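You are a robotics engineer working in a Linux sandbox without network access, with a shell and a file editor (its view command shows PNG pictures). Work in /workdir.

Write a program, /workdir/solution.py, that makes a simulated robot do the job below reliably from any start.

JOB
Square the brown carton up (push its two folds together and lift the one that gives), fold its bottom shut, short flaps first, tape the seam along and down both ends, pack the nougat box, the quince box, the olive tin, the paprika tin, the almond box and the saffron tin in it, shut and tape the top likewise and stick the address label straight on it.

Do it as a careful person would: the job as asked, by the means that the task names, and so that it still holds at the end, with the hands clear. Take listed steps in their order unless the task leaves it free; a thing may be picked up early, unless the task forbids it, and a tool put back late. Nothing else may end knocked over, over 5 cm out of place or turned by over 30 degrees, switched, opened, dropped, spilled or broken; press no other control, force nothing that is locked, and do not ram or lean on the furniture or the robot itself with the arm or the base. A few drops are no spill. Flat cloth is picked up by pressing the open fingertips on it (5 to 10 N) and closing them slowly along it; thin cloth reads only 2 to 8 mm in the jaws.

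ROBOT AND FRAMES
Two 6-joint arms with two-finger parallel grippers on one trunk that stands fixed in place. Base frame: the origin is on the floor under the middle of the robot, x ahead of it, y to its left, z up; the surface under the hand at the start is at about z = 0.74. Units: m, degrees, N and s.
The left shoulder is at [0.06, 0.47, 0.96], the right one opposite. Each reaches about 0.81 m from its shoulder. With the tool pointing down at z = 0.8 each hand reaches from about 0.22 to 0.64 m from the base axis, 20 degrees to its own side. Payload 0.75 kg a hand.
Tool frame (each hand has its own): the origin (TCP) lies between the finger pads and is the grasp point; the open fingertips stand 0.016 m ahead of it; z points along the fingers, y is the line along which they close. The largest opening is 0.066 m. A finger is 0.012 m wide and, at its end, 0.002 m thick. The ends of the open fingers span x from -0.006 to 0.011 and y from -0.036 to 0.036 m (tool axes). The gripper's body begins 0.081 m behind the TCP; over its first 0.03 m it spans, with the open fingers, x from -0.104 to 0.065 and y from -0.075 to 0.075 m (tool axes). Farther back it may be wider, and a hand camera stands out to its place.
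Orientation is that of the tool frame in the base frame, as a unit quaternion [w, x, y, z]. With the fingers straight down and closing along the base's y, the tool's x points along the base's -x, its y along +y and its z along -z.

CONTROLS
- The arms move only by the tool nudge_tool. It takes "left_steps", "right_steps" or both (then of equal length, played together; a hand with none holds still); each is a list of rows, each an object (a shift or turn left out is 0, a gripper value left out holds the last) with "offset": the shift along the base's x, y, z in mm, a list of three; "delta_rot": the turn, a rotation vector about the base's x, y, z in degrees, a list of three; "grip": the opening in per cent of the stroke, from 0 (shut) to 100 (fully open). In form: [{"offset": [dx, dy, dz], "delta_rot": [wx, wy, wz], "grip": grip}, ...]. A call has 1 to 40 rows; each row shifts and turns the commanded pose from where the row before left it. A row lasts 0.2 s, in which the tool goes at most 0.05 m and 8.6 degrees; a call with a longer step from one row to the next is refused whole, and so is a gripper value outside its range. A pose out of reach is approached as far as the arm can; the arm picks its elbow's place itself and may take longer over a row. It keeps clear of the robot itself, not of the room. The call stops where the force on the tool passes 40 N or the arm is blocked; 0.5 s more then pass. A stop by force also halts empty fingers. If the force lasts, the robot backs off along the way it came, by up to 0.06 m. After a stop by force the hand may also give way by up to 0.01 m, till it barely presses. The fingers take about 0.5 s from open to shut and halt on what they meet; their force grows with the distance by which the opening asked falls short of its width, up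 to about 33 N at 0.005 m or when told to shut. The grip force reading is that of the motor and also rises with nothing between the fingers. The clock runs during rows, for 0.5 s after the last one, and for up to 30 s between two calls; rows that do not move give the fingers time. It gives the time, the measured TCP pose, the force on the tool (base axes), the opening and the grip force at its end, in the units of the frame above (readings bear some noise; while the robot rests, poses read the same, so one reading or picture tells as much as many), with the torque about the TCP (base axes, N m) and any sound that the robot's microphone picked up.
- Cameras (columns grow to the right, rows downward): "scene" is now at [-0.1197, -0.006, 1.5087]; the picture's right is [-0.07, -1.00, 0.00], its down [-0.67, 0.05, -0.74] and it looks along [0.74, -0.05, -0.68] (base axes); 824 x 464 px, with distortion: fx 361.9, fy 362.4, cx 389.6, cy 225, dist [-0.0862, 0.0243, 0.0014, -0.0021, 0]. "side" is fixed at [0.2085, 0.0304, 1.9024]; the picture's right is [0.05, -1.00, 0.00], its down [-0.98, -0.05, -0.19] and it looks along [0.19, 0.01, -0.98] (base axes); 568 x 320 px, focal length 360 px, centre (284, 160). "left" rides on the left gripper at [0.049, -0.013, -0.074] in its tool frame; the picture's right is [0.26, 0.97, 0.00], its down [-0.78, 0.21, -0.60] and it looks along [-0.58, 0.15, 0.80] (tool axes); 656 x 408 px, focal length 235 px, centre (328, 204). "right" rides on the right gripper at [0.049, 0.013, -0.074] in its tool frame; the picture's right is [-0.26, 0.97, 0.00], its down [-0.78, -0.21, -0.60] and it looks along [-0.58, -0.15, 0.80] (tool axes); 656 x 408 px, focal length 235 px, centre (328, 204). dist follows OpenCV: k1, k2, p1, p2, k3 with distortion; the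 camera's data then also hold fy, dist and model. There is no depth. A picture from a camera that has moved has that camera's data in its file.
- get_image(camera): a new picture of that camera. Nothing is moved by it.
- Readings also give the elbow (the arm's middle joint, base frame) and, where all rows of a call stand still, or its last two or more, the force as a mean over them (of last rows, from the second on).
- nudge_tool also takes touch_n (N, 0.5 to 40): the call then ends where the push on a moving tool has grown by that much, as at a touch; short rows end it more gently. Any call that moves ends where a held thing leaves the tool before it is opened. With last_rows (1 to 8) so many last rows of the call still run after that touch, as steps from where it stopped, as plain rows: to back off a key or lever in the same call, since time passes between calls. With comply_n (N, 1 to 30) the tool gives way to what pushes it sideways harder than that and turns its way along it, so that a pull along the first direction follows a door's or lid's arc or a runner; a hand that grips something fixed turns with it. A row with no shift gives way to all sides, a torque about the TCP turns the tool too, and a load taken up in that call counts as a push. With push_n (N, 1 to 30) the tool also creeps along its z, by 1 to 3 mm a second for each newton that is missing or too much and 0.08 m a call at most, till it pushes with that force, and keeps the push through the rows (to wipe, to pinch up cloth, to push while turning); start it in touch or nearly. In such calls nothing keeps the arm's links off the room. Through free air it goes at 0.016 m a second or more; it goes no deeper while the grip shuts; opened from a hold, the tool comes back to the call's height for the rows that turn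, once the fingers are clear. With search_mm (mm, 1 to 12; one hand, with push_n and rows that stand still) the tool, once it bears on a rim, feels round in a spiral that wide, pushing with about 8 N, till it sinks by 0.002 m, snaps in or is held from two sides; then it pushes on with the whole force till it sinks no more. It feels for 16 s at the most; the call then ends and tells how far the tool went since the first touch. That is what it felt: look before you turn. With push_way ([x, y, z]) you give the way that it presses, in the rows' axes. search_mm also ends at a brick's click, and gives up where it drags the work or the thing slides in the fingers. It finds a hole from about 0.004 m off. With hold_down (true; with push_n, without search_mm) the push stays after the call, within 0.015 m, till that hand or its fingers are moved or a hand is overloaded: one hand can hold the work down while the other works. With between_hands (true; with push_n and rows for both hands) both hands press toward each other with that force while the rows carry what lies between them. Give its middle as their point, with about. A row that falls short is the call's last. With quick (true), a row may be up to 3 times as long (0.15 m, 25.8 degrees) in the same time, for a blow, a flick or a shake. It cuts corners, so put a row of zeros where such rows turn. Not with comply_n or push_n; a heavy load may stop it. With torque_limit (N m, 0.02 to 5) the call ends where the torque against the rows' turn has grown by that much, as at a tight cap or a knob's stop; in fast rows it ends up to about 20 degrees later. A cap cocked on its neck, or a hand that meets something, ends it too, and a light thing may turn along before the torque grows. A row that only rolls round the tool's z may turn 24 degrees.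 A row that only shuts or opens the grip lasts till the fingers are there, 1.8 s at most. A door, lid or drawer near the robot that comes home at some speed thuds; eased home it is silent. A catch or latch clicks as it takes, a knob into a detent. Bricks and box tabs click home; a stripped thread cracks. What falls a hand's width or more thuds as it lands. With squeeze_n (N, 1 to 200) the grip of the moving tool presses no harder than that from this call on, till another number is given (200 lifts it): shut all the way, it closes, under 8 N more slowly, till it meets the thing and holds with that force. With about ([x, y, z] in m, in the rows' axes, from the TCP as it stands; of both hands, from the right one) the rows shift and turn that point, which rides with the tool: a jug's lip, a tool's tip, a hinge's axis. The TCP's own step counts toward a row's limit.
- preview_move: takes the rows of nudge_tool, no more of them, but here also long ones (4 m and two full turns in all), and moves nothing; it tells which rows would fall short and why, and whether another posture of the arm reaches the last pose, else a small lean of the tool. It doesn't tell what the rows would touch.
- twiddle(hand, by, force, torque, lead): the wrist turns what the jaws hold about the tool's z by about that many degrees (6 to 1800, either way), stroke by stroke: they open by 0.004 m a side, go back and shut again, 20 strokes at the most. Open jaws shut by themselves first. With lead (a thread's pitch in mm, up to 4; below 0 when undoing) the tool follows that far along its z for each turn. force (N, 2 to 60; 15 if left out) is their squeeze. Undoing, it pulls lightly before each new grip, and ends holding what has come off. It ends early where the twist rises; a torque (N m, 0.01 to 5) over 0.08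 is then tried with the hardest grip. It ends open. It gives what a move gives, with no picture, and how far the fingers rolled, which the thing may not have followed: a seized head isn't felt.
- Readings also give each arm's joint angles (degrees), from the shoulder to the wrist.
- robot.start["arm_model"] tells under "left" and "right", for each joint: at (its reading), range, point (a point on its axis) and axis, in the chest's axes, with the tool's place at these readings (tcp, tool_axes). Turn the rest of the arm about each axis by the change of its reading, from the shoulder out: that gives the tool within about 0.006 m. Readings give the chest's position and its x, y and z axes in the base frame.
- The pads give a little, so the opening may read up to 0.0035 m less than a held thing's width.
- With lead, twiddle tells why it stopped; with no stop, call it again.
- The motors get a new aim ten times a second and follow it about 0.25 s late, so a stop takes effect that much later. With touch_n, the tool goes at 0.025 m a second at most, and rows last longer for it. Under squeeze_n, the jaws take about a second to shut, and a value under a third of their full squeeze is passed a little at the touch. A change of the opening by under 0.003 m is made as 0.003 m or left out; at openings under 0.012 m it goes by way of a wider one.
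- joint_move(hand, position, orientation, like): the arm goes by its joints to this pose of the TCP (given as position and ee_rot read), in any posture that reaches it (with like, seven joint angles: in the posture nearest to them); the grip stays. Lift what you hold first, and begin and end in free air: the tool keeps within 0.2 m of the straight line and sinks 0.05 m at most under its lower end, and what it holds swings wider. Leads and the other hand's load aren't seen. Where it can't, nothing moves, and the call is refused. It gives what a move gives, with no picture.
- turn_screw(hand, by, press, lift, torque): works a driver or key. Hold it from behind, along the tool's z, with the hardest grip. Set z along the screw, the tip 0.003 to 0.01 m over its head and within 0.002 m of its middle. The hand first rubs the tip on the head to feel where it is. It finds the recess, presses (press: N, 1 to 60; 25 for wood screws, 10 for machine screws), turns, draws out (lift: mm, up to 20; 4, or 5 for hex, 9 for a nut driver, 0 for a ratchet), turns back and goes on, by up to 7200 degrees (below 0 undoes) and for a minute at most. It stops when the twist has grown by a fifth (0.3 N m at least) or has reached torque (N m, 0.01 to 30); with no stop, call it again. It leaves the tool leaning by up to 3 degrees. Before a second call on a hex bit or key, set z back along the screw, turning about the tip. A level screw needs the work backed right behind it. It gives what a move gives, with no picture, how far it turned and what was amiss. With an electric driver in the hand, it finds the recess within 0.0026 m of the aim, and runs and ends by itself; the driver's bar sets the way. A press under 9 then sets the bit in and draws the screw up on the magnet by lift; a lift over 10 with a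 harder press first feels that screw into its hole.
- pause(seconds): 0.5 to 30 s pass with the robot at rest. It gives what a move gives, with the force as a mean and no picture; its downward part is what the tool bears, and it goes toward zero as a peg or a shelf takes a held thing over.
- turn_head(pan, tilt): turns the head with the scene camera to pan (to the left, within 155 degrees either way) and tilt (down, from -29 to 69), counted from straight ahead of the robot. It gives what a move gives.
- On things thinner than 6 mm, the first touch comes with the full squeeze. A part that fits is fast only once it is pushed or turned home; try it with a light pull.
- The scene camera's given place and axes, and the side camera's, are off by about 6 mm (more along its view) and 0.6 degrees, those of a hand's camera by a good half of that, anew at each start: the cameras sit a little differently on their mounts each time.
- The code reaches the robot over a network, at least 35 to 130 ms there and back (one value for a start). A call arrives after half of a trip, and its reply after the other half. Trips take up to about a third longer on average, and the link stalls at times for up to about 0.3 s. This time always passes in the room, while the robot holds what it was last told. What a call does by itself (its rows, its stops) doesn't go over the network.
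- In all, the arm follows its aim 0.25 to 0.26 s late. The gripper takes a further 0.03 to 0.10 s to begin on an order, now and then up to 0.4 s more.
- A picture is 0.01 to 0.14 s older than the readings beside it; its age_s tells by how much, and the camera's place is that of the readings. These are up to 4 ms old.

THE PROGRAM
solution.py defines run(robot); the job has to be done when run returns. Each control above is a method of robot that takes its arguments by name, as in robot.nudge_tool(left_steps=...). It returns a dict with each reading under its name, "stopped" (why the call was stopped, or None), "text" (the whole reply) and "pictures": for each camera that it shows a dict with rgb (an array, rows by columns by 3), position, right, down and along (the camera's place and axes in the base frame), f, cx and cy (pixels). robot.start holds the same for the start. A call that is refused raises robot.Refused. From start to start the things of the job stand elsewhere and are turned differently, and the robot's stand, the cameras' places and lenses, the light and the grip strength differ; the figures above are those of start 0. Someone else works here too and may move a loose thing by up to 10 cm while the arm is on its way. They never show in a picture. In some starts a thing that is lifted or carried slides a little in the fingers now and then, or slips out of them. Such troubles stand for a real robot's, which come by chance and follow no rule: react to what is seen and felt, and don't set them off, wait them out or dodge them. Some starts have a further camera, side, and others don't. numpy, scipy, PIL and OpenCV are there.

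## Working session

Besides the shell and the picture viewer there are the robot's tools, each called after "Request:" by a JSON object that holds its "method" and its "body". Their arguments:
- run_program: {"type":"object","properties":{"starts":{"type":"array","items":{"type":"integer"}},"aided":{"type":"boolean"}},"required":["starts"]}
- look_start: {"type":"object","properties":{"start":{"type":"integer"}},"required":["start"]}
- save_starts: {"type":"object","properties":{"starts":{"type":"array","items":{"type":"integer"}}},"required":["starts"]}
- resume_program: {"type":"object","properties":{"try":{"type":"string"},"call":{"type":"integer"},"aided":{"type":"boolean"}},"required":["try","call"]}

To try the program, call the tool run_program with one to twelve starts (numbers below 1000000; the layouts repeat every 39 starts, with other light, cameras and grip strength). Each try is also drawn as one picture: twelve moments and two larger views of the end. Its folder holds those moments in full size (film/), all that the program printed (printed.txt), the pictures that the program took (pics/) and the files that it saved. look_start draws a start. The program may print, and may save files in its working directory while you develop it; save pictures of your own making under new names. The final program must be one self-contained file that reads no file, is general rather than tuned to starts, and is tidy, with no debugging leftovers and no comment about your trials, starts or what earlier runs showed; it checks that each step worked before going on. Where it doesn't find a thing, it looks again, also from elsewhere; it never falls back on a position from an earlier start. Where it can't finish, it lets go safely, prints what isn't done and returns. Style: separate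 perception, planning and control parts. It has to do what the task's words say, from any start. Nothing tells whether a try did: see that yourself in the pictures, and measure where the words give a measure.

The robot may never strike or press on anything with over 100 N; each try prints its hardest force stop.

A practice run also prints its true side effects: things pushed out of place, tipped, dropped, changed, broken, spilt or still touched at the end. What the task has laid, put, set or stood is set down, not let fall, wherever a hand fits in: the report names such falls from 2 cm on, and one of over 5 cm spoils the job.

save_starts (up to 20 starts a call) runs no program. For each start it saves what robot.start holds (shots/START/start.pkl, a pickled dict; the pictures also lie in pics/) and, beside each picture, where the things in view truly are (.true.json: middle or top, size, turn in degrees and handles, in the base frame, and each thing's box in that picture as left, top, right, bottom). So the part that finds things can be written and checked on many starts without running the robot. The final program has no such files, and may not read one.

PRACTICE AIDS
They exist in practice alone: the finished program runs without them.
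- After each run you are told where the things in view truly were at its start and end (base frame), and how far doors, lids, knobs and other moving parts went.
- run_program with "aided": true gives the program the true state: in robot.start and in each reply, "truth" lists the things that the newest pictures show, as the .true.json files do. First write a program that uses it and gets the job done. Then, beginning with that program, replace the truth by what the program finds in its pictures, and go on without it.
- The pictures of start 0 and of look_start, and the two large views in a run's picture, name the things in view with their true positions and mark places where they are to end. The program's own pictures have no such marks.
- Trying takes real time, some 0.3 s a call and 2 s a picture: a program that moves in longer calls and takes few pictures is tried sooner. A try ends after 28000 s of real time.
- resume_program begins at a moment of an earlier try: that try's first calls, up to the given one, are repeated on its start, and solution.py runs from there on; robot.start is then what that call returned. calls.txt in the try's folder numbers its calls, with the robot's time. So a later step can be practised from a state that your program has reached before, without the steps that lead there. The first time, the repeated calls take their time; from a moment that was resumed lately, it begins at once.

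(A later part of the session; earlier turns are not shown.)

View /workdir/tmp/a.png

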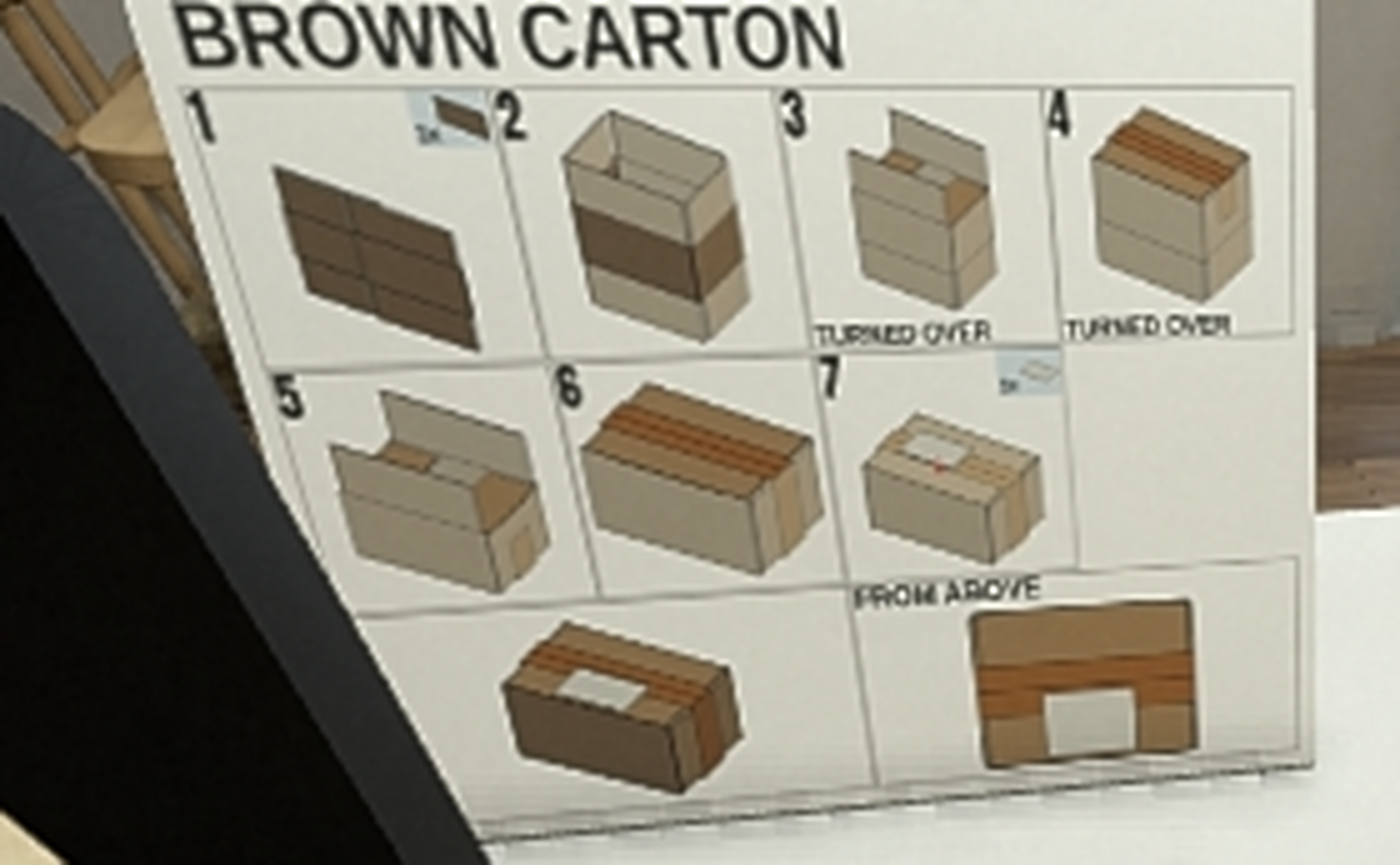

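View /workdir/tmp/b.png

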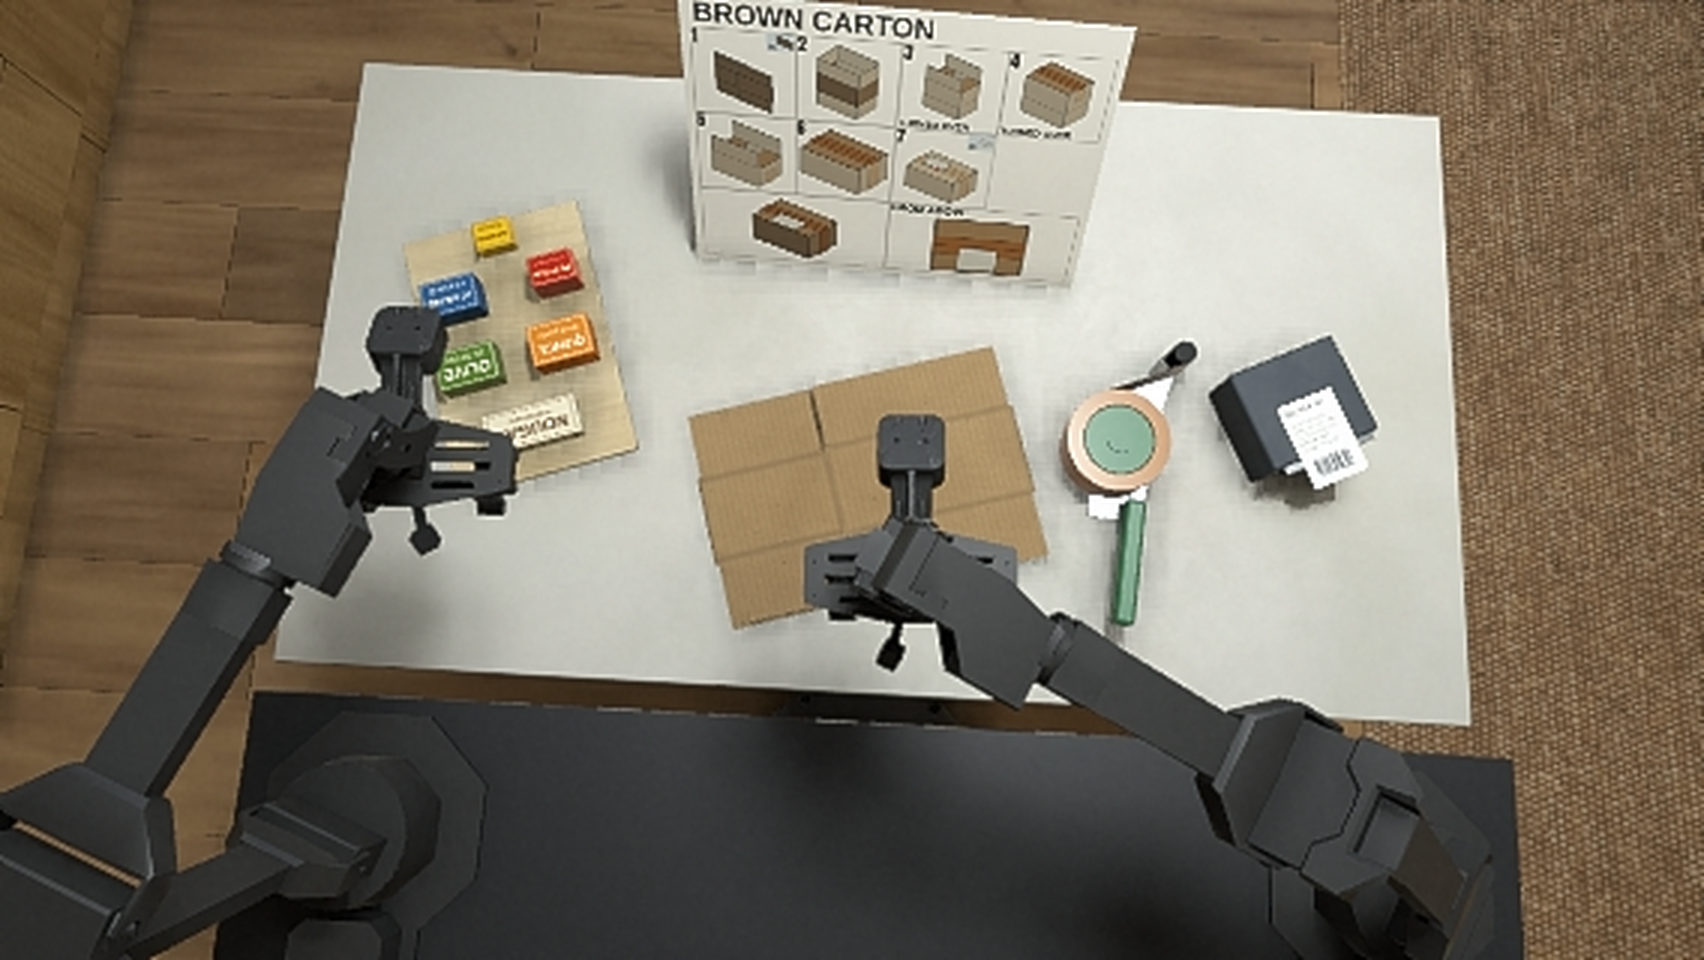

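View /workdir/tmp/c.png

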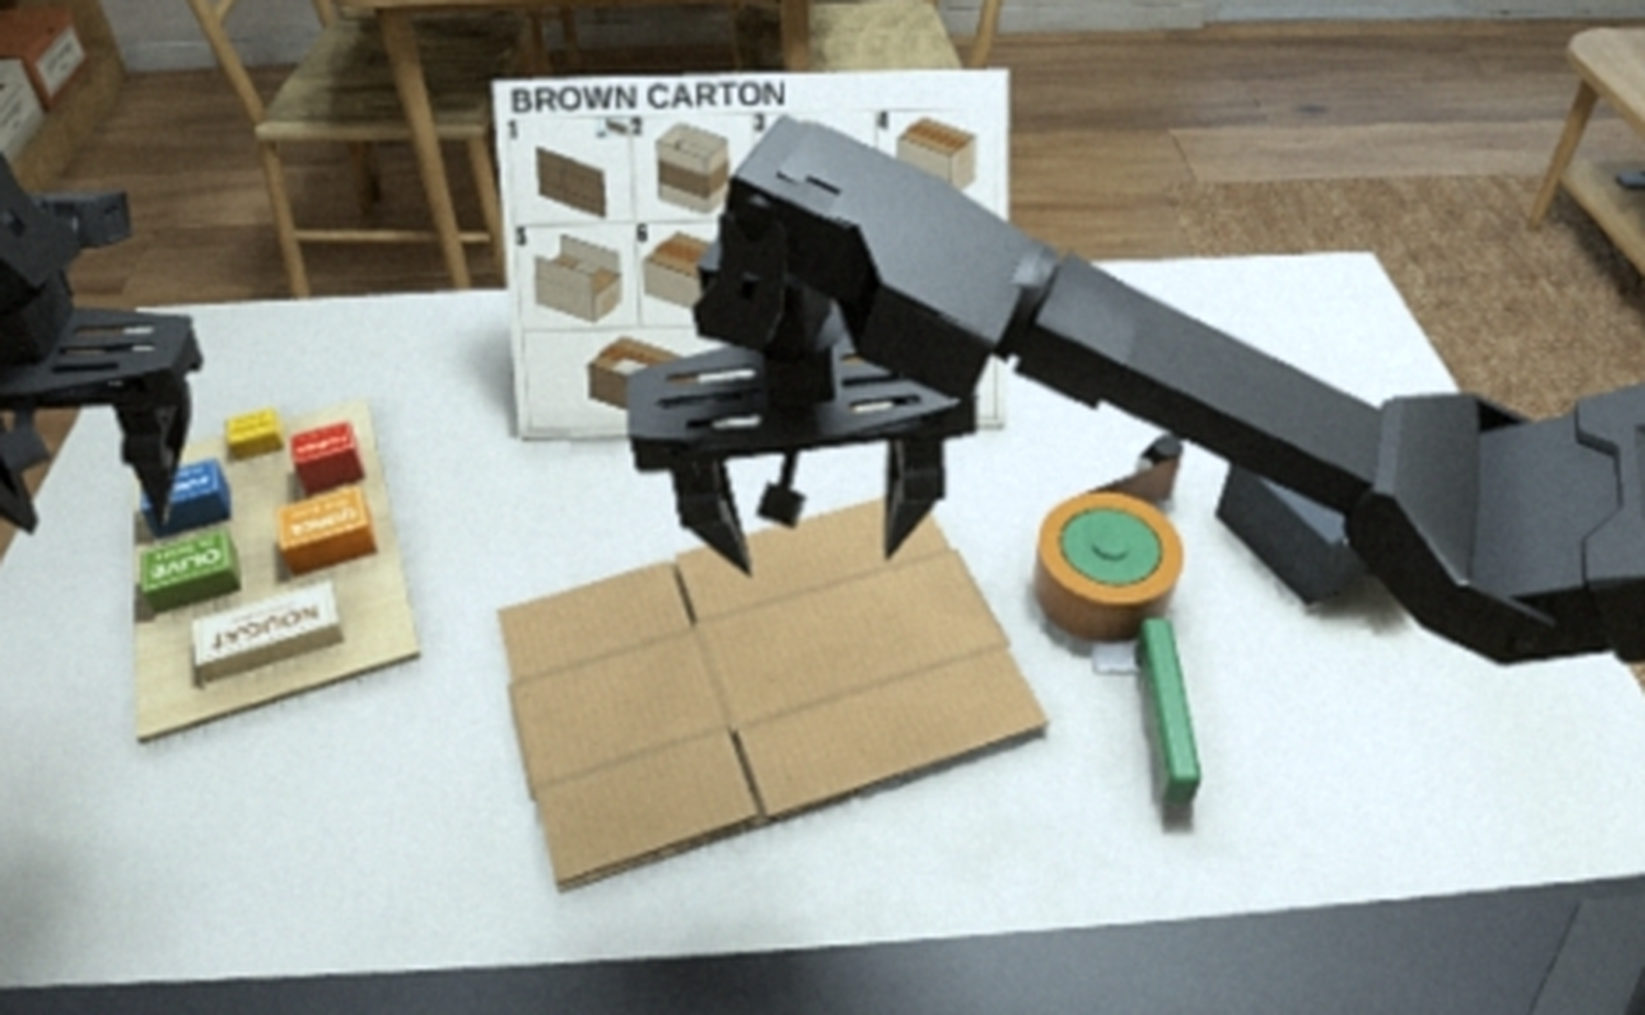

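```bash
cd /workdir; cat > tmp/sum.py <<'E'
import json,pickle,glob,os
import numpy as np
names=set()
for s in range(39):
    T={}
    for c in ['scene','side','right','left']:
        f=f'shots/{s}/pics/000_{c}.true.json'
        if os.path.exists(f):
            for t in json.load(open(f))['things']: T[t['name']]=t
    names|=set(T)
    st=pickle.load(open(f'shots/{s}/start.pkl','rb'))
    g=lambda n:(T[n].get('centre'),T[n].get('yaw')) if n in T else None
    print(s,'cart',g('brown carton'),T['brown carton']['size'],'board',g('goods board'),'label',g('address label'),list(st['pictures']), st['head pan, tilt'])
print(names)
E
python3 tmp/sum.py
python3 -c "
from PIL import Image
for k in range(2):
    W=Image.new('RGB',(568*3,320*4))
    for i in range(12):
        W.paste(Image.open(f'shots/{i+12*k}/pics/000_side.png').resize((568,320)),(568*(i%3),320*(i//3)))
    W.save(f'tmp/m{k}.png')
"
```

```text
0 cart ([0.407, 0.092, 0.742], -74.0) [0.21, 0.096, 0.004] board ([0.562, 0.417, 0.745], 109.0) label ([0.487, -0.44, 0.815], -65.0) ['scene', 'right', 'left', 'side'] [-4.0, 42.5]
1 cart ([0.471, 0.047, 0.742], -118.0) [0.21, 0.096, 0.004] board ([0.474, 0.349, 0.745], -73.0) label ([0.423, -0.495, 0.815], -110.0) ['scene', 'right', 'left', 'side'] [6.2, 46.3]
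2 cart ([0.413, 0.015, 0.742], -89.0) [0.21, 0.096, 0.004] board ([0.341, 0.291, 0.745], 178.0) label ([0.346, -0.504, 0.815], -83.0) ['scene', 'right', 'left', 'side'] [-3.5, 52.5]
3 cart ([0.348, -0.019, 0.742], -118.0) [0.21, 0.096, 0.004] board ([0.471, 0.341, 0.745], -76.0) label ([0.33, -0.521, 0.815], -75.0) ['scene', 'right', 'left', 'side'] [-15.9, 48.3]
4 cart ([0.457, -0.043, 0.742], -86.0) [0.21, 0.096, 0.004] board ([0.45, 0.266, 0.745], -157.0) label ([0.416, -0.535, 0.815], -108.0) ['scene', 'right', 'left', 'side'] [-1.5, 49.6]
5 cart ([0.439, 0.016, 0.742], -106.0) [0.21, 0.096, 0.004] board None label ([0.38, -0.476, 0.815], -87.0) ['scene', 'right', 'left', 'side'] [-13.6, 53.6]Traceback (most recent call last):
  File "/workdir/tmp/sum.py", line 13, in <module>
    print(s,'cart',g('brown carton'),T['brown carton']['size'],'board',g('goods board'),'label',g('address label'),list(st['pictures']), st['head pan, tilt'])
                                     ~^^^^^^^^^^^^^^^^
KeyError: 'brown carton'
```

View /workdir/tmp/m0.png

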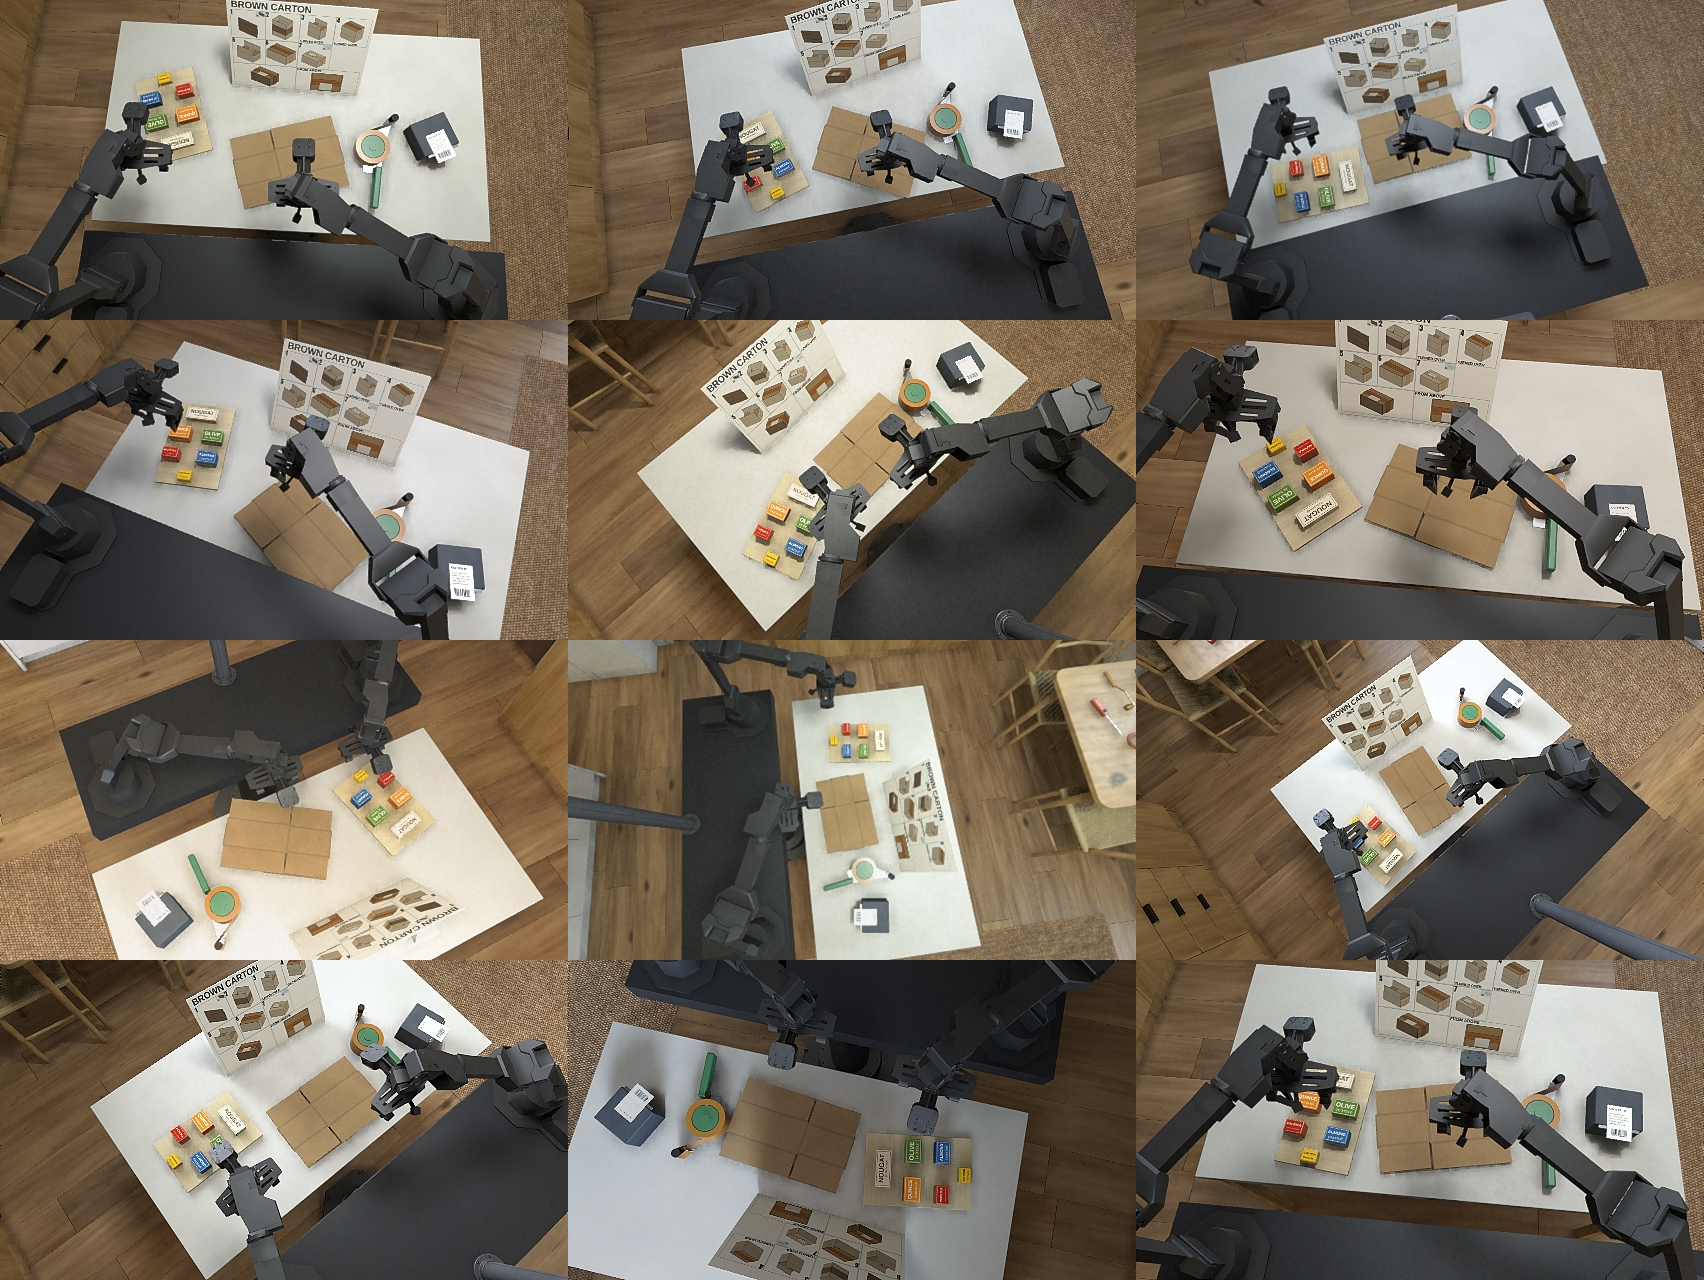

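```bash
cd /workdir; cat > tmp/sum.py <<'E'
import json,pickle,glob,os
import numpy as np
names={}
for s in range(39):
    T={}
    for c in ['scene','side','right','left']:
        f=f'shots/{s}/pics/000_{c}.true.json'
        if os.path.exists(f):
            for t in json.load(open(f))['things']: T[t['name']]=t
    for n in T: names.setdefault(n,(s,T[n]))
    st=pickle.load(open(f'shots/{s}/start.pkl','rb'))
    g=lambda n:(T[n].get('centre',T[n].get('top'))[:2],T[n].get('yaw')) if n in T else None
    print(s,'cart',g('brown carton'),'board',g('goods board'),'label',g('address label'),len(st['pictures']), st['pictures']['scene']['position'],st['pictures']['scene']['rgb'].shape[:2],st['pictures']['scene']['f'],st['pictures']['left']['f'])
for n,v in names.items(): print(v)
E
python3 tmp/sum.py
```

```text
0 cart ([0.407, 0.092], -74.0) board ([0.562, 0.417], 109.0) label ([0.487, -0.44], -65.0) 4 [-0.1197 -0.006   1.5087] (464, 824) 361.9 235.1
1 cart ([0.471, 0.047], -118.0) board ([0.474, 0.349], -73.0) label ([0.423, -0.495], -110.0) 4 [-0.1232  0.0091  1.503 ] (464, 824) 350.6 235.1
2 cart ([0.413, 0.015], -89.0) board ([0.341, 0.291], 178.0) label ([0.346, -0.504], -83.0) 4 [-0.129  -0.0047  1.4942] (464, 824) 344.3 235.1
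3 cart ([0.348, -0.019], -118.0) board ([0.471, 0.341], -76.0) label ([0.33, -0.521], -75.0) 4 [-0.1278 -0.0226  1.5   ] (464, 824) 408.9 235.1
4 cart ([0.457, -0.043], -86.0) board ([0.45, 0.266], -157.0) label ([0.416, -0.535], -108.0) 4 [-0.1258 -0.0021  1.4982] (464, 824) 423.8 235.1
5 cart ([0.439, 0.016], -106.0) board None label ([0.38, -0.476], -87.0) 4 [-0.1321 -0.0181  1.4927] (464, 824) 327.4 235.1
6 cart None board ([0.46, 0.295], -77.0) label ([0.464, -0.512], -72.0) 4 [-0.141  -0.0197  1.4838] (464, 824) 360.1 235.1
7 cart ([0.456, 0.044], -87.0) board ([0.569, 0.309], -96.0) label ([0.48, -0.471], -98.0) 4 [-0.1223  0.0046  1.5037] (464, 824) 401.0 235.1
8 cart ([0.377, 0.039], -9.0) board ([0.394, 0.333], 95.0) label ([0.476, -0.562], -81.0) 4 [-0.1407 -0.005   1.4815] (464, 824) 361.3 235.1
9 cart ([0.437, 0.085], -92.0) board ([0.6, 0.39], -180.0) label ([0.417, -0.437], -74.0) 4 [-0.1339 -0.0023  1.4882] (464, 824) 345.6 235.1
10 cart None board ([0.491, 0.309], -171.0) label ([0.488, -0.485], -115.0) 4 [-0.118   0.0064  1.5119] (464, 824) 391.6 235.1
11 cart ([0.439, 0.079], -80.0) board ([0.453, 0.323], -96.0) label ([0.473, -0.434], -95.0) 4 [-0.1242 -0.0052  1.5008] (464, 824) 321.6 235.1
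12 cart ([0.462, 0.034], -123.0) board None label ([0.45, -0.517], -68.0) 4 [-0.1267 -0.0197  1.5004] (464, 824) 341.2 235.1
13 cart ([0.432, -0.013], -77.0) board ([0.523, 0.292], 88.0) label ([0.498, -0.527], -108.0) 4 [-0.1175  0.0039  1.5128] (464, 824) 400.3 235.1
14 cart ([0.46, 0.067], -98.0) board ([0.492, 0.401], -28.0) label ([0.517, -0.44], -121.0) 4 [-0.1311 -0.0127  1.4926] (464, 824) 373.9 235.1
15 cart ([0.383, 0.17], -70.0) board ([0.527, 0.509], -95.0) label ([0.452, -0.326], -112.0) 4 [-0.1349  0.0203  1.4901] (464, 824) 408.7 235.1
16 cart ([0.449, 0.137], -103.0) board None label ([0.395, -0.37], -122.0) 4 [-0.1289  0.0065  1.4943] (464, 824) 439.8 235.1
17 cart ([0.406, 0.068], -90.0) board ([0.513, 0.43], 79.0) label ([0.437, -0.415], -90.0) 4 [-0.1438 -0.0118  1.4796] (464, 824) 334.2 235.1
18 cart ([0.469, -0.025], -111.0) board None label ([0.479, -0.486], -103.0) 4 [-0.1278 -0.0099  1.4963] (464, 824) 371.6 235.1
19 cart ([0.456, 0.076], -95.0) board ([0.601, 0.426], -144.0) label ([0.514, -0.417], -103.0) 4 [-0.1339  0.0039  1.4883] (464, 824) 433.9 235.1
20 cart ([0.4, 0.159], -77.0) board None label ([0.421, -0.459], -69.0) 4 [-1.370e-01  1.200e-03  1.485e+00] (464, 824) 322.1 235.1
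21 cart ([0.433, 0.027], -82.0) board ([0.516, 0.356], 168.0) label ([0.419, -0.497], -66.0) 4 [-1.3630e-01 -2.0000e-04  1.4857e+00] (464, 824) 391.1 235.1
22 cart None board ([0.487, 0.425], 47.0) label ([0.437, -0.415], -90.0) 4 [-0.1172  0.0058  1.5134] (464, 824) 326.2 235.1
23 cart ([0.396, 0.054], -116.0) board None label ([0.487, -0.42], -86.0) 4 [-0.1303  0.0035  1.4924] (464, 824) 369.6 235.1
24 cart ([0.459, 0.018], -105.0) board ([0.568, 0.384], 107.0) label ([0.52, -0.506], -77.0) 4 [-0.1231  0.0129  1.504 ] (464, 824) 334.6 235.1
25 cart ([0.436, 0.08], -72.0) board ([0.429, 0.376], 177.0) label ([0.406, -0.44], -113.0) 4 [-0.1324  0.0015  1.4897] (464, 824) 440.2 235.1
26 cart ([0.415, -0.015], -118.0) board None label ([0.451, -0.516], -111.0) 4 [-0.1244 -0.0149  1.5024] (464, 824) 322.6 235.1
27 cart ([0.45, 0.071], -116.0) board ([0.508, 0.387], -128.0) label ([0.504, -0.504], -96.0) 4 [-0.126  -0.0164  1.5005] (464, 824) 373.5 235.1
28 cart ([0.454, 0.006], -97.0) board ([0.46, 0.317], -131.0) label ([0.519, -0.492], -79.0) 4 [-0.1248 -0.0103  1.5007] (464, 824) 341.7 235.1
29 cart None board ([0.526, 0.44], -105.0) label ([0.448, -0.465], -58.0) 4 [-0.1304 -0.      1.4923] (464, 824) 365.8 235.1
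30 cart ([0.424, 0.042], -87.0) board ([0.52, 0.394], 100.0) label ([0.529, -0.506], -99.0) 4 [-0.1284 -0.003   1.4949] (464, 824) 428.1 235.1
31 cart ([0.349, 0.05], -96.0) board ([0.428, 0.33], -114.0) label ([0.436, -0.511], -53.0) 4 [-0.127   0.      1.4967] (464, 824) 357.7 235.1
32 cart ([0.479, 0.063], -112.0) board None label ([0.469, -0.522], -60.0) 4 [-0.1244 -0.0103  1.5012] (464, 824) 384.3 235.1
33 cart ([0.389, 0.03], -66.0) board ([0.399, 0.309], -74.0) label ([0.43, -0.508], -92.0) 4 [-0.1416 -0.0124  1.4817] (464, 824) 360.5 235.1
34 cart ([0.412, 0.083], -61.0) board ([0.567, 0.396], 111.0) label ([0.463, -0.442], -64.0) 4 [-0.1318 -0.0036  1.4906] (464, 824) 383.3 235.1
35 cart ([0.365, 0.212], -77.0) board ([0.404, 0.51], 4.0) label ([0.431, -0.337], -123.0) 4 [-0.1405  0.02    1.4844] (464, 824) 409.2 235.1
36 cart ([0.437, -0.027], -87.0) board ([0.475, 0.265], -57.0) label ([0.453, -0.55], -75.0) 4 [-0.1413 -0.0207  1.4838] (464, 824) 432.4 235.1
37 cart ([0.403, 0.084], -102.0) board ([0.553, 0.421], 10.0) label ([0.474, -0.427], -101.0) 4 [-0.1229 -0.0152  1.5049] (464, 824) 380.6 235.1
38 cart ([0.346, 0.183], -64.0) board None label ([0.402, -0.48], -56.0) 4 [-0.1256 -0.0069  1.4991] (464, 824) 423.4 235.1
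(0, {'name': 'brown carton', 'centre': [0.407, 0.092, 0.742], 'size': [0.21, 0.096, 0.004], 'yaw': -74.0, 'tilt': 0, 'foot_top_z': [0.74, 0.743], 'box': [41, 12, 197, 103]})
(0, {'name': 'nougat box', 'centre': [0.468, 0.385, 0.762], 'size': [0.1, 0.042, 0.024], 'yaw': 109.0, 'tilt': 0, 'foot_top_z': [0.75, 0.774], 'box': [275, 151, 340, 183]})
(0, {'name': 'brown carton inside', 'top': [0.366, 0.081, 0.813], 'size': [0.198, 0.128], 'yaw': -74.0})
(0, {'name': 'quince box', 'centre': [0.56, 0.361, 0.767], 'size': [0.066, 0.046, 0.034], 'yaw': 109.0, 'tilt': 0, 'foot_top_z': [0.75, 0.784], 'box': [260, 193, 302, 226]})
(0, {'name': 'olive tin', 'centre': [0.527, 0.46, 0.765], 'size': [0.066, 0.044, 0.03], 'yaw': 109.0, 'tilt': 0, 'foot_top_z': [0.75, 0.78], 'box': [322, 192, 360, 221]})
(0, {'name': 'paprika tin', 'centre': [0.639, 0.378, 0.77], 'size': [0.05, 0.036, 0.04], 'yaw': 109.0, 'tilt': 0, 'foot_top_z': [0.75, 0.79], 'box': [267, 230, 297, 257]})
(0, {'name': 'almond box', 'centre': [0.602, 0.486, 0.768], 'size': [0.06, 0.04, 0.036], 'yaw': 109.0, 'tilt': 0, 'foot_top_z': [0.75, 0.786], 'box': [325, 226, 357, 254]})
(0, {'name': 'saffron tin', 'centre': [0.681, 0.452, 0.762], 'size': [0.042, 0.034, 0.024], 'yaw': 109.0, 'tilt': 0, 'foot_top_z': [0.75, 0.774], 'box': [303, 251, 323, 270]})
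(0, {'name': 'address label', 'centre': [0.487, -0.44, 0.815], 'size': [0.06, 0.09, 0.0], 'yaw': -65.0, 'tilt': 0, 'foot_top_z': [0.814, 0.816]})
(0, {'name': 'brown carton back bottom flap', 'centre': [0.365, -0.065, 0.751], 'handles': [[0.348, -0.106, 0.751]], 'moves': 'turns', 'axis': [0.28, -0.96, 0.0], 'pivot': [0.399, -0.055, 0.751], 'now': 0.0, 'shut_open': [90.0, 0.0], 'box': [0, 0, 35, 9]})
(0, {'name': 'brown carton front bottom flap', 'centre': [0.326, 0.069, 0.742], 'handles': [[0.29, 0.094, 0.742]], 'moves': 'turns', 'axis': [-0.28, 0.96, 0.0], 'pivot': [0.36, 0.079, 0.742], 'now': 0.0, 'shut_open': [90.0, 0.0], 'box': [32, 0, 168, 14]})
(0, {'name': 'brown carton left bottom flap', 'centre': [0.32, 0.104, 0.748], 'handles': [[0.3, 0.075, 0.749]], 'moves': 'turns', 'axis': [0.28, -0.96, 0.03], 'pivot': [0.354, 0.114, 0.748], 'now': 0.0, 'shut_open': [90.0, 0.0], 'box': [35, 0, 168, 19]})
(0, {'name': 'brown carton back wall', 'centre': [0.446, -0.042, 0.751], 'moves': 'turns', 'axis': [-0.96, -0.28, 0.0], 'pivot': [0.475, -0.143, 0.749], 'now': 178.0, 'shut_open': [90.0, 0.0], 'box': [0, 8, 89, 103]})
(0, {'name': 'brown carton left wall', 'centre': [0.397, 0.126, 0.748], 'moves': 'turns', 'axis': [-0.96, -0.28, 0.0], 'pivot': [0.416, 0.059, 0.749], 'now': 2.0, 'shut_open': [90.0, 0.0], 'box': [40, 13, 194, 100]})
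(0, {'name': 'goods board', 'centre': [0.562, 0.417, 0.745], 'size': [0.2, 0.3, 0.01], 'yaw': 109.0, 'tilt': 0, 'foot_top_z': [0.74, 0.75], 'box': [241, 130, 371, 266]})
(0, {'name': 'brown carton back top flap', 'centre': [0.526, -0.018, 0.751], 'handles': [[0.552, -0.011, 0.751]], 'moves': 'turns', 'axis': [-0.28, 0.96, 0.0], 'pivot': [0.492, -0.028, 0.751], 'now': 0.0, 'shut_open': [90.0, 0.0], 'box': [0, 101, 112, 151]})
(2, {'name': 'brown carton left top flap', 'centre': [0.492, 0.052, 0.748], 'handles': [[0.52, 0.053, 0.748]], 'moves': 'turns', 'axis': [-0.02, 1.0, -0.03], 'pivot': [0.457, 0.051, 0.748], 'now': 0.0, 'shut_open': [90.0, 0.0], 'box': [115, 101, 213, 136]})
(3, {'name': 'brown carton front top flap', 'centre': [0.421, -0.059, 0.742], 'handles': [[0.445, -0.072, 0.742]], 'moves': 'turns', 'axis': [-0.48, -0.88, 0.0], 'pivot': [0.39, -0.042, 0.742], 'now': 0.0, 'shut_open': [90.0, 0.0], 'box': [72, 58, 86, 104]})
(16, {'name': 'green tape gun', 'centre': [0.412, -0.212, 0.769], 'size': [0.307, 0.125, 0.058], 'yaw': 1.0, 'tilt': 0, 'foot_top_z': [0.74, 0.798], 'handles': [[0.319, -0.231, 0.769]]})
```

```bash
mkdir -p /workdir/dev && cd /workdir && cat > dev/lib0.py <<'E'
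import numpy as np, time, json, pickle
from scipy.spatial.transform import Rotation as Rot, Slerp
from PIL import Image
np.set_printoptions(precision=4, suppress=True, linewidth=200)
def unit(v):
    v=np.asarray(v,float); return v/np.linalg.norm(v)
def q2R(q): return Rot.from_quat([q[1],q[2],q[3],q[0]]).as_matrix()
def R2q(R):
    x,y,z,w=Rot.from_matrix(R).as_quat(); return [float(w),float(x),float(y),float(z)]
def rot(axis,deg): return Rot.from_rotvec(unit(axis)*np.radians(deg)).as_matrix()
def frame(z,y=None,x=None):
    z=unit(z)
    if y is not None:
        y=np.asarray(y,float); y=unit(y-z*(y@z)); x=np.cross(y,z)
    else:
        x=np.asarray(x,float); x=unit(x-z*(x@z)); y=np.cross(z,x)
    return np.c_[x,y,z]
DOWN=frame([0,0,-1],y=[0,1,0])
class Bot:
    def __init__(s,robot):
        s.r=robot; s.last=robot.start; s.cmd={}
        for h in ('left','right'): s.cmd[h]=s.pose(h)
    def pose(s,h): return np.array(s.last[h+'_position']),q2R(s.last[h+'_ee_rot'])
    def rows(s,p0,R0,p1,R1,n):
        d=(p1-p0)*1000/n; w=np.degrees(Rot.from_matrix(R1@R0.T).as_rotvec())/n
        return [{'offset':d.tolist(),'delta_rot':w.tolist()} for _ in range(n)]
    def move(s,h,p,R=None,grip=None,step=0.04,**kw):
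        p0,R0=s.pose(h); p=np.array(p,float); R=R0 if R is None else R
        n=int(max(1,np.ceil(np.linalg.norm(p-p0)/step),np.ceil(np.degrees(Rot.from_matrix(R@R0.T).magnitude())/8)))
        rows=s.rows(p0,R0,p,R,n)
        if grip is not None: rows[0]['grip']=grip
        s.last=s.r.nudge_tool(**{h+'_steps':rows},**kw)
        p1,R1=s.pose(h)
        print(h,'->',p,'err',(p1-p)*1000,np.degrees(Rot.from_matrix(R1@R.T).as_rotvec()),s.last['stopped'],'F',s.last[h+'_ft_force'],'t',s.last['time_s'],list(s.last['pictures']))
        return s.last
E
cat > solution.py <<'E'
exec(open('/workdir/dev/lib0.py').read())
E
cat dev/lib0.py > solution.py; cat >> solution.py <<'E'
def run(robot):
    b=Bot(robot)
    import os; print(os.getcwd(), [a for a in dir(robot) if not a.startswith('_')])
    t=time.time()
    for i in range(3):
        r=robot.nudge_tool(right_steps=[{}]); print(r['right_position'],r['time_s'],time.time()-t)
    print(r['text']); print(r.keys())
    b.last=r
    b.move('right',[0.33,-0.25,0.92],DOWN)
    for i in range(3):
        r=robot.nudge_tool(right_steps=[{}]); print(r['right_position'],r['time_s'],time.time()-t)
    b.last=r
    r=robot.get_image(camera='right'); print(r['text'],time.time()-t)
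    r=robot.get_image(camera='scene')
    b.move('right',[0.40,-0.25,0.87],DOWN); robot.get_image(camera='right')
    b.move('right',[0.50,-0.25,0.87],DOWN); robot.get_image(camera='right')
    b.move('right',[0.42,-0.25,0.95],DOWN)
    R=rot([0,0,1],70)@DOWN
    b.move('right',[0.46,-0.32,0.88],R); robot.get_image(camera='right')
    b.move('right',[0.36,-0.45,0.92],DOWN); robot.get_image(camera='right')
    R=rot([0,1,0],-25)@DOWN
    b.move('right',[0.38,-0.46,0.84],R); robot.get_image(camera='right')
    b.move('right',[0.38,-0.46,0.98],DOWN)
    R=rot([0,0,1],20)@DOWN
    b.move('right',[0.52,-0.10,1.0],R); robot.get_image(camera='right')
    print(robot.preview_move(right_steps=[{'offset':[300,300,0]}])['text'])
    print(time.time()-t)
E
```

```text
(no output)
```

Request:
{"method": "run_program", "body": {"starts": [0], "aided": true}}

```text
start 0: the program ran to its end; ended at 22 s after 24 calls; force stops 0; side effects: none; picture: runs/003_start0/film.png
truly, at the start (base frame, m): brown carton middle [0.407, 0.092, 0.742], turned -74.0 degrees; nougat box middle [0.468, 0.385, 0.762], turned 109.0 degrees; brown carton inside top [0.366, 0.081, 0.813], turned -74.0 degrees; quince box middle [0.56, 0.361, 0.767], turned 109.0 degrees; olive tin middle [0.527, 0.46, 0.765], turned 109.0 degrees; paprika tin middle [0.639, 0.378, 0.77], turned 109.0 degrees; almond box middle [0.602, 0.486, 0.768], turned 109.0 degrees; saffron tin middle [0.681, 0.452, 0.762], turned 109.0 degrees; address label middle [0.487, -0.44, 0.815], turned -65.0 degrees; brown carton back bottom flap middle [0.365, -0.065, 0.751], turned to 0.0 degrees (shut 90.0, open 0.0); brown carton front bottom flap middle [0.326, 0.069, 0.742], turned to 0.0 degrees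 (shut 90.0, open 0.0); brown carton left bottom flap middle [0.32, 0.104, 0.748], turned to 0.0 degrees (shut 90.0, open 0.0); brown carton back wall middle [0.446, -0.042, 0.751], turned to 178.0 degrees (shut 90.0, open 0.0); brown carton left wall middle [0.397, 0.126, 0.748], turned to 2.0 degrees (shut 90.0, open 0.0); goods board middle [0.562, 0.417, 0.745], turned 109.0 degrees; brown carton back top flap middle [0.526, -0.018, 0.751], turned to 0.0 degrees (shut 90.0, open 0.0)
truly, at the end (base frame, m): brown carton middle [0.407, 0.092, 0.742], turned -74.0 degrees; nougat box middle [0.468, 0.385, 0.762], turned 109.0 degrees; brown carton inside top [0.366, 0.081, 0.813], turned -74.0 degrees; quince box middle [0.56, 0.361, 0.767], turned 109.0 degrees; olive tin middle [0.527, 0.46, 0.765], turned 109.0 degrees; paprika tin middle [0.639, 0.378, 0.77], turned 109.0 degrees; almond box middle [0.602, 0.486, 0.768], turned 109.0 degrees; saffron tin middle [0.681, 0.452, 0.762], turned 109.0 degrees; address label middle [0.487, -0.44, 0.815], turned -65.0 degrees; green tape gun middle [0.442, -0.243, 0.769], turned -5.0 degrees; brown carton back wall middle [0.446, -0.042, 0.751], turned to 178.0 degrees (shut 90.0, open 0.0); brown carton back top flap middle [0.526, -0.018, 0.751], turned to 0.0 degrees (shut 90.0, open 0.0); brown carton back bottom flap middle [0.365, -0.065, 0.751], turned to 0.0 degrees (shut 90.0, open 0.0); carton leaflet middle [0.766, 0.014, 0.873], turned -92.0 degrees; label feeder middle [0.521, -0.424, 0.777], turned -65.0 degrees; brown carton front top flap middle [0.487, 0.116, 0.742], turned to 0.0 degrees (shut 90.0, open 0.0)
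truly, parts that move: brown carton back bottom flap turns from 90 (shut) to 0 (open) degrees: 0 at the start, 0 to 0 on the way, 0 at the end; brown carton front bottom flap turns from 90 (shut) to 0 (open) degrees: 0 at the start, 0 to 0 on the way, 0 at the end; brown carton left bottom flap turns from 90 (shut) to 0 (open) degrees: 0 at the start, 0 to 0 on the way, 0 at the end; brown carton back wall turns from 90 (shut) to 0 (open) degrees: 178 at the start, 178 to 178 on the way, 178 at the end; brown carton left wall turns from 90 (shut) to 0 (open) degrees: 2 at the start, 2 to 2 on the way, 2 at the end; brown carton back top flap turns from 90 (shut) to 0 (open) degrees: 0 at the start, 0 to 0 on the way, 0 at the end; brown carton right bottom flap turns from 90 (shut) to 0 (open) degrees: -0 at the start, -0 to -0 on the way, -0 at the end; brown carton right wall turns from 90 (shut) to 0 (open) degrees: 2 at the start, 2 to 2 on the way, 2 at the end
gripper_width: 0.0661
left_grip_force: 0.0
left_joint angles: [20.8, -9.0, 0.0, 105.9, 0.0, 84.1, 20.7]
left_elbow: [0.0712, 0.466, 1.2661]
right_position: [0.2871, -0.0124, 1.0422]
right_ee_rot: [-0.006, -0.004, 1.0, -0.01]
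right_ft_force: [-0.9, -0.5, 0.6]
right_mean force: [-0.35, -0.18, -0.04]
right_ft_torque: [-0.01, 0.0, 0.0]
right_gripper_width: 0.0661
right_grip_force: 0.0
right_joint angles: [63.5, 36.2, 0.0, 39.4, 0.1, 105.8, 63.1]
right_elbow: [0.16, -0.2679, 1.1669]
right joints allow a turn about the tool's z of: [110.0, -230.0]
chest position: [-0.0002, -0.0, 0.9601]
chest axes: [[1.0, 0.0, 0.0], [0.0, 1.0, 0.0], [0.0, 0.0, 1.0]]
head pan, tilt: [-4.0, 42.5]
dict_keys(['stopped', 'text', 'time_s', 'left_position', 'left_ee_rot', 'left_ft_force', 'left_mean force', 'left_ft_torque', 'left_gripper_width', 'left_grip_force', 'left_joint angles', 'left_elbow', 'right_position', 'right_ee_rot', 'right_ft_force', 'right_mean force', 'right_ft_torque', 'right_gripper_width', 'right_grip_force', 'right_joint angles', 'right_elbow', "right joints allow a turn about the tool's z of", 'chest position', 'chest axes', 'head pan, tilt', 'truth', 'pictures'])
right -> [ 0.33 -0.25  0.92] err [-3.7 -0.3  3.1] [ 0.3438  0.4584 -0.3438] None F [3.1, 3.0, -0.8] t 4.6 []
[0.3253, -0.251, 0.9225] 5.4 4.2064597606658936
[0.3253, -0.2511, 0.9225] 6.2 5.346205949783325
[0.3252, -0.2512, 0.9225] 7.0 5.969369173049927
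taken 6.613077402114868
right -> [ 0.4  -0.25  0.87] err [-4.1 -3.7  4.3] [ 0.3438  0.3438 -0.1146] None F [-2.7, -2.0, 0.5] t 8.4 []
right -> [ 0.5  -0.25  0.87] err [-0.5  2.5 -2.7] [0.1146 0.1146 0.    ] None F [-3.6, -1.3, 0.8] t 9.7 []
right -> [ 0.42 -0.25  0.95] err [10.2  1.2 -4.3] [0.     0.     0.2292] None F [2.3, 1.5, -0.6] t 11.0 []
right -> [ 0.46 -0.32  0.88] err [-3.9  1.9  8.6] [ 1.3793  0.826  -0.1098] None F [-1.2, 0.2, 1.0] t 13.4 []
right -> [ 0.36 -0.45  0.92] err [ 0.4  1.3 -2.1] [-0.9167  0.8021  1.0313] None F [1.8, 0.4, -0.8] t 15.9 []
right -> [ 0.38 -0.46  0.84] err [0.8 0.3 5.2] [ 0.4969 -0.4055 -0.1245] None F [-0.2, -0.4, 1.6] t 17.3 []
right -> [ 0.38 -0.46  0.98] err [-4.4 -1.9 -5.4] [-0.3438 -0.1146 -0.573 ] None F [-3.2, 0.1, -0.6] t 18.8 []
right -> [ 0.52 -0.1   1.  ] err [-11.3 -42.6  -9.8] [-0.7434  0.9163 -2.2811] None F [-4.0, -3.2, -1.4] t 21.3 []
right hand would fall short: row 1 (row 1: the arm is stretched; short by 0.424 m and 0.0 degrees; no clear posture reaches the last pose from here)
23.754069089889526
```

```bash
cd /workdir; ls -R runs/003_start0 | head -60; head -30 runs/003_start0/printed.txt; cat runs/003_start0/calls.txt | cut -c1-200 | head -30
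```

```text
runs/003_start0:
calls.txt
film
film.png
pics
printed.txt
solution.py

runs/003_start0/film:
00_0s.png
01_0s.png
02_5s.png
03_5s.png
04_7s.png
05_7s.png
06_13s.png
07_13s.png
08_19s.png
09_19s.png
10_22s.png
11_22s.png

runs/003_start0/pics:
000_left.json
000_left.png
000_right.json
000_right.png
000_scene.json
000_scene.png
000_side.json
000_side.png
009_right.json
009_right.png
010_scene.json
010_scene.png
012_right.json
012_right.png
014_right.json
014_right.png
018_right.json
018_right.png
020_right.json
020_right.png
022_right.json
022_right.png
026_right.json
026_right.png
/workdir/runs/003_start0 ['Refused', 'start']
[0.287, -0.0124, 1.0422] 1.0 0.7393074035644531
[0.2871, -0.0124, 1.0422] 1.8 1.3308591842651367
[0.2871, -0.0124, 1.0422] 2.6 1.951279878616333
time_s: 2.6
left_position: [0.3465, 0.3614, 1.0302]
left_ee_rot: [-0.008, 0.0, 1.0, 0.003]
left_ft_force: [-0.4, 0.1, -0.6]
left_mean force: [1.02, -0.43, 0.32]
left_ft_torque: [0.04, 0.03, -0.01]
left_gripper_width: 0.0661
left_grip_force: 0.0
left_joint angles: [20.8, -9.0, 0.0, 105.9, 0.0, 84.1, 20.7]
left_elbow: [0.0712, 0.466, 1.2661]
right_position: [0.2871, -0.0124, 1.0422]
right_ee_rot: [-0.006, -0.004, 1.0, -0.01]
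right_ft_force: [-0.9, -0.5, 0.6]
right_mean force: [-0.35, -0.18, -0.04]
right_ft_torque: [-0.01, 0.0, 0.0]
right_gripper_width: 0.0661
right_grip_force: 0.0
right_joint angles: [63.5, 36.2, 0.0, 39.4, 0.1, 105.8, 63.1]
right_elbow: [0.16, -0.2679, 1.1669]
right joints allow a turn about the tool's z of: [110.0, -230.0]
chest position: [-0.0002, -0.0, 0.9601]
chest axes: [[1.0, 0.0, 0.0], [0.0, 1.0, 0.0], [0.0, 0.0, 1.0]]
head pan, tilt: [-4.0, 42.5]
dict_keys(['stopped', 'text', 'time_s', 'left_position', 'left_ee_rot', 'left_ft_force', 'left_mean force', 'left_ft_torque', 'left_gripper_width', 'left_grip_force', 'left_joint angles', 'left_elbow', 'right_position', 'right_ee_rot', 'right_ft_force', 'right_mean force', 'right_ft_torque', 'right_gripper_width', 'right_grip_force', 'right_joint angles', 'right_elbow', "right joints allow a turn about the tool's z of", 'chest position', 'chest axes', 'head pan, tilt', 'truth', 'pictures'])
right -> [ 0.33 -0.25  0.92] err [-3.7 -0.3  3.1] [ 0.3438  0.4584 -0.3438] None F [3.1, 3.0, -0.8] t 4.6 []
[0.3253, -0.251, 0.9225] 5.4 4.2064597606658936
1 1.0 s nudge_tool
2 1.8 s nudge_tool
3 2.6 s nudge_tool
4 4.6 s nudge_tool
5 5.4 s nudge_tool
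6 6.2 s nudge_tool
7 7.0 s nudge_tool
8 7.1 s get_image
9 7.2 s get_image
10 8.4 s nudge_tool
11 8.5 s get_image
12 9.7 s nudge_tool
13 9.8 s get_image
14 11.0 s nudge_tool
15 13.4 s nudge_tool
16 13.5 s get_image
17 15.9 s nudge_tool
18 15.9 s get_image
19 17.3 s nudge_tool
20 17.4 s get_image
21 18.8 s nudge_tool
22 21.3 s nudge_tool
23 21.4 s get_image
24 21.5 s preview_move
```

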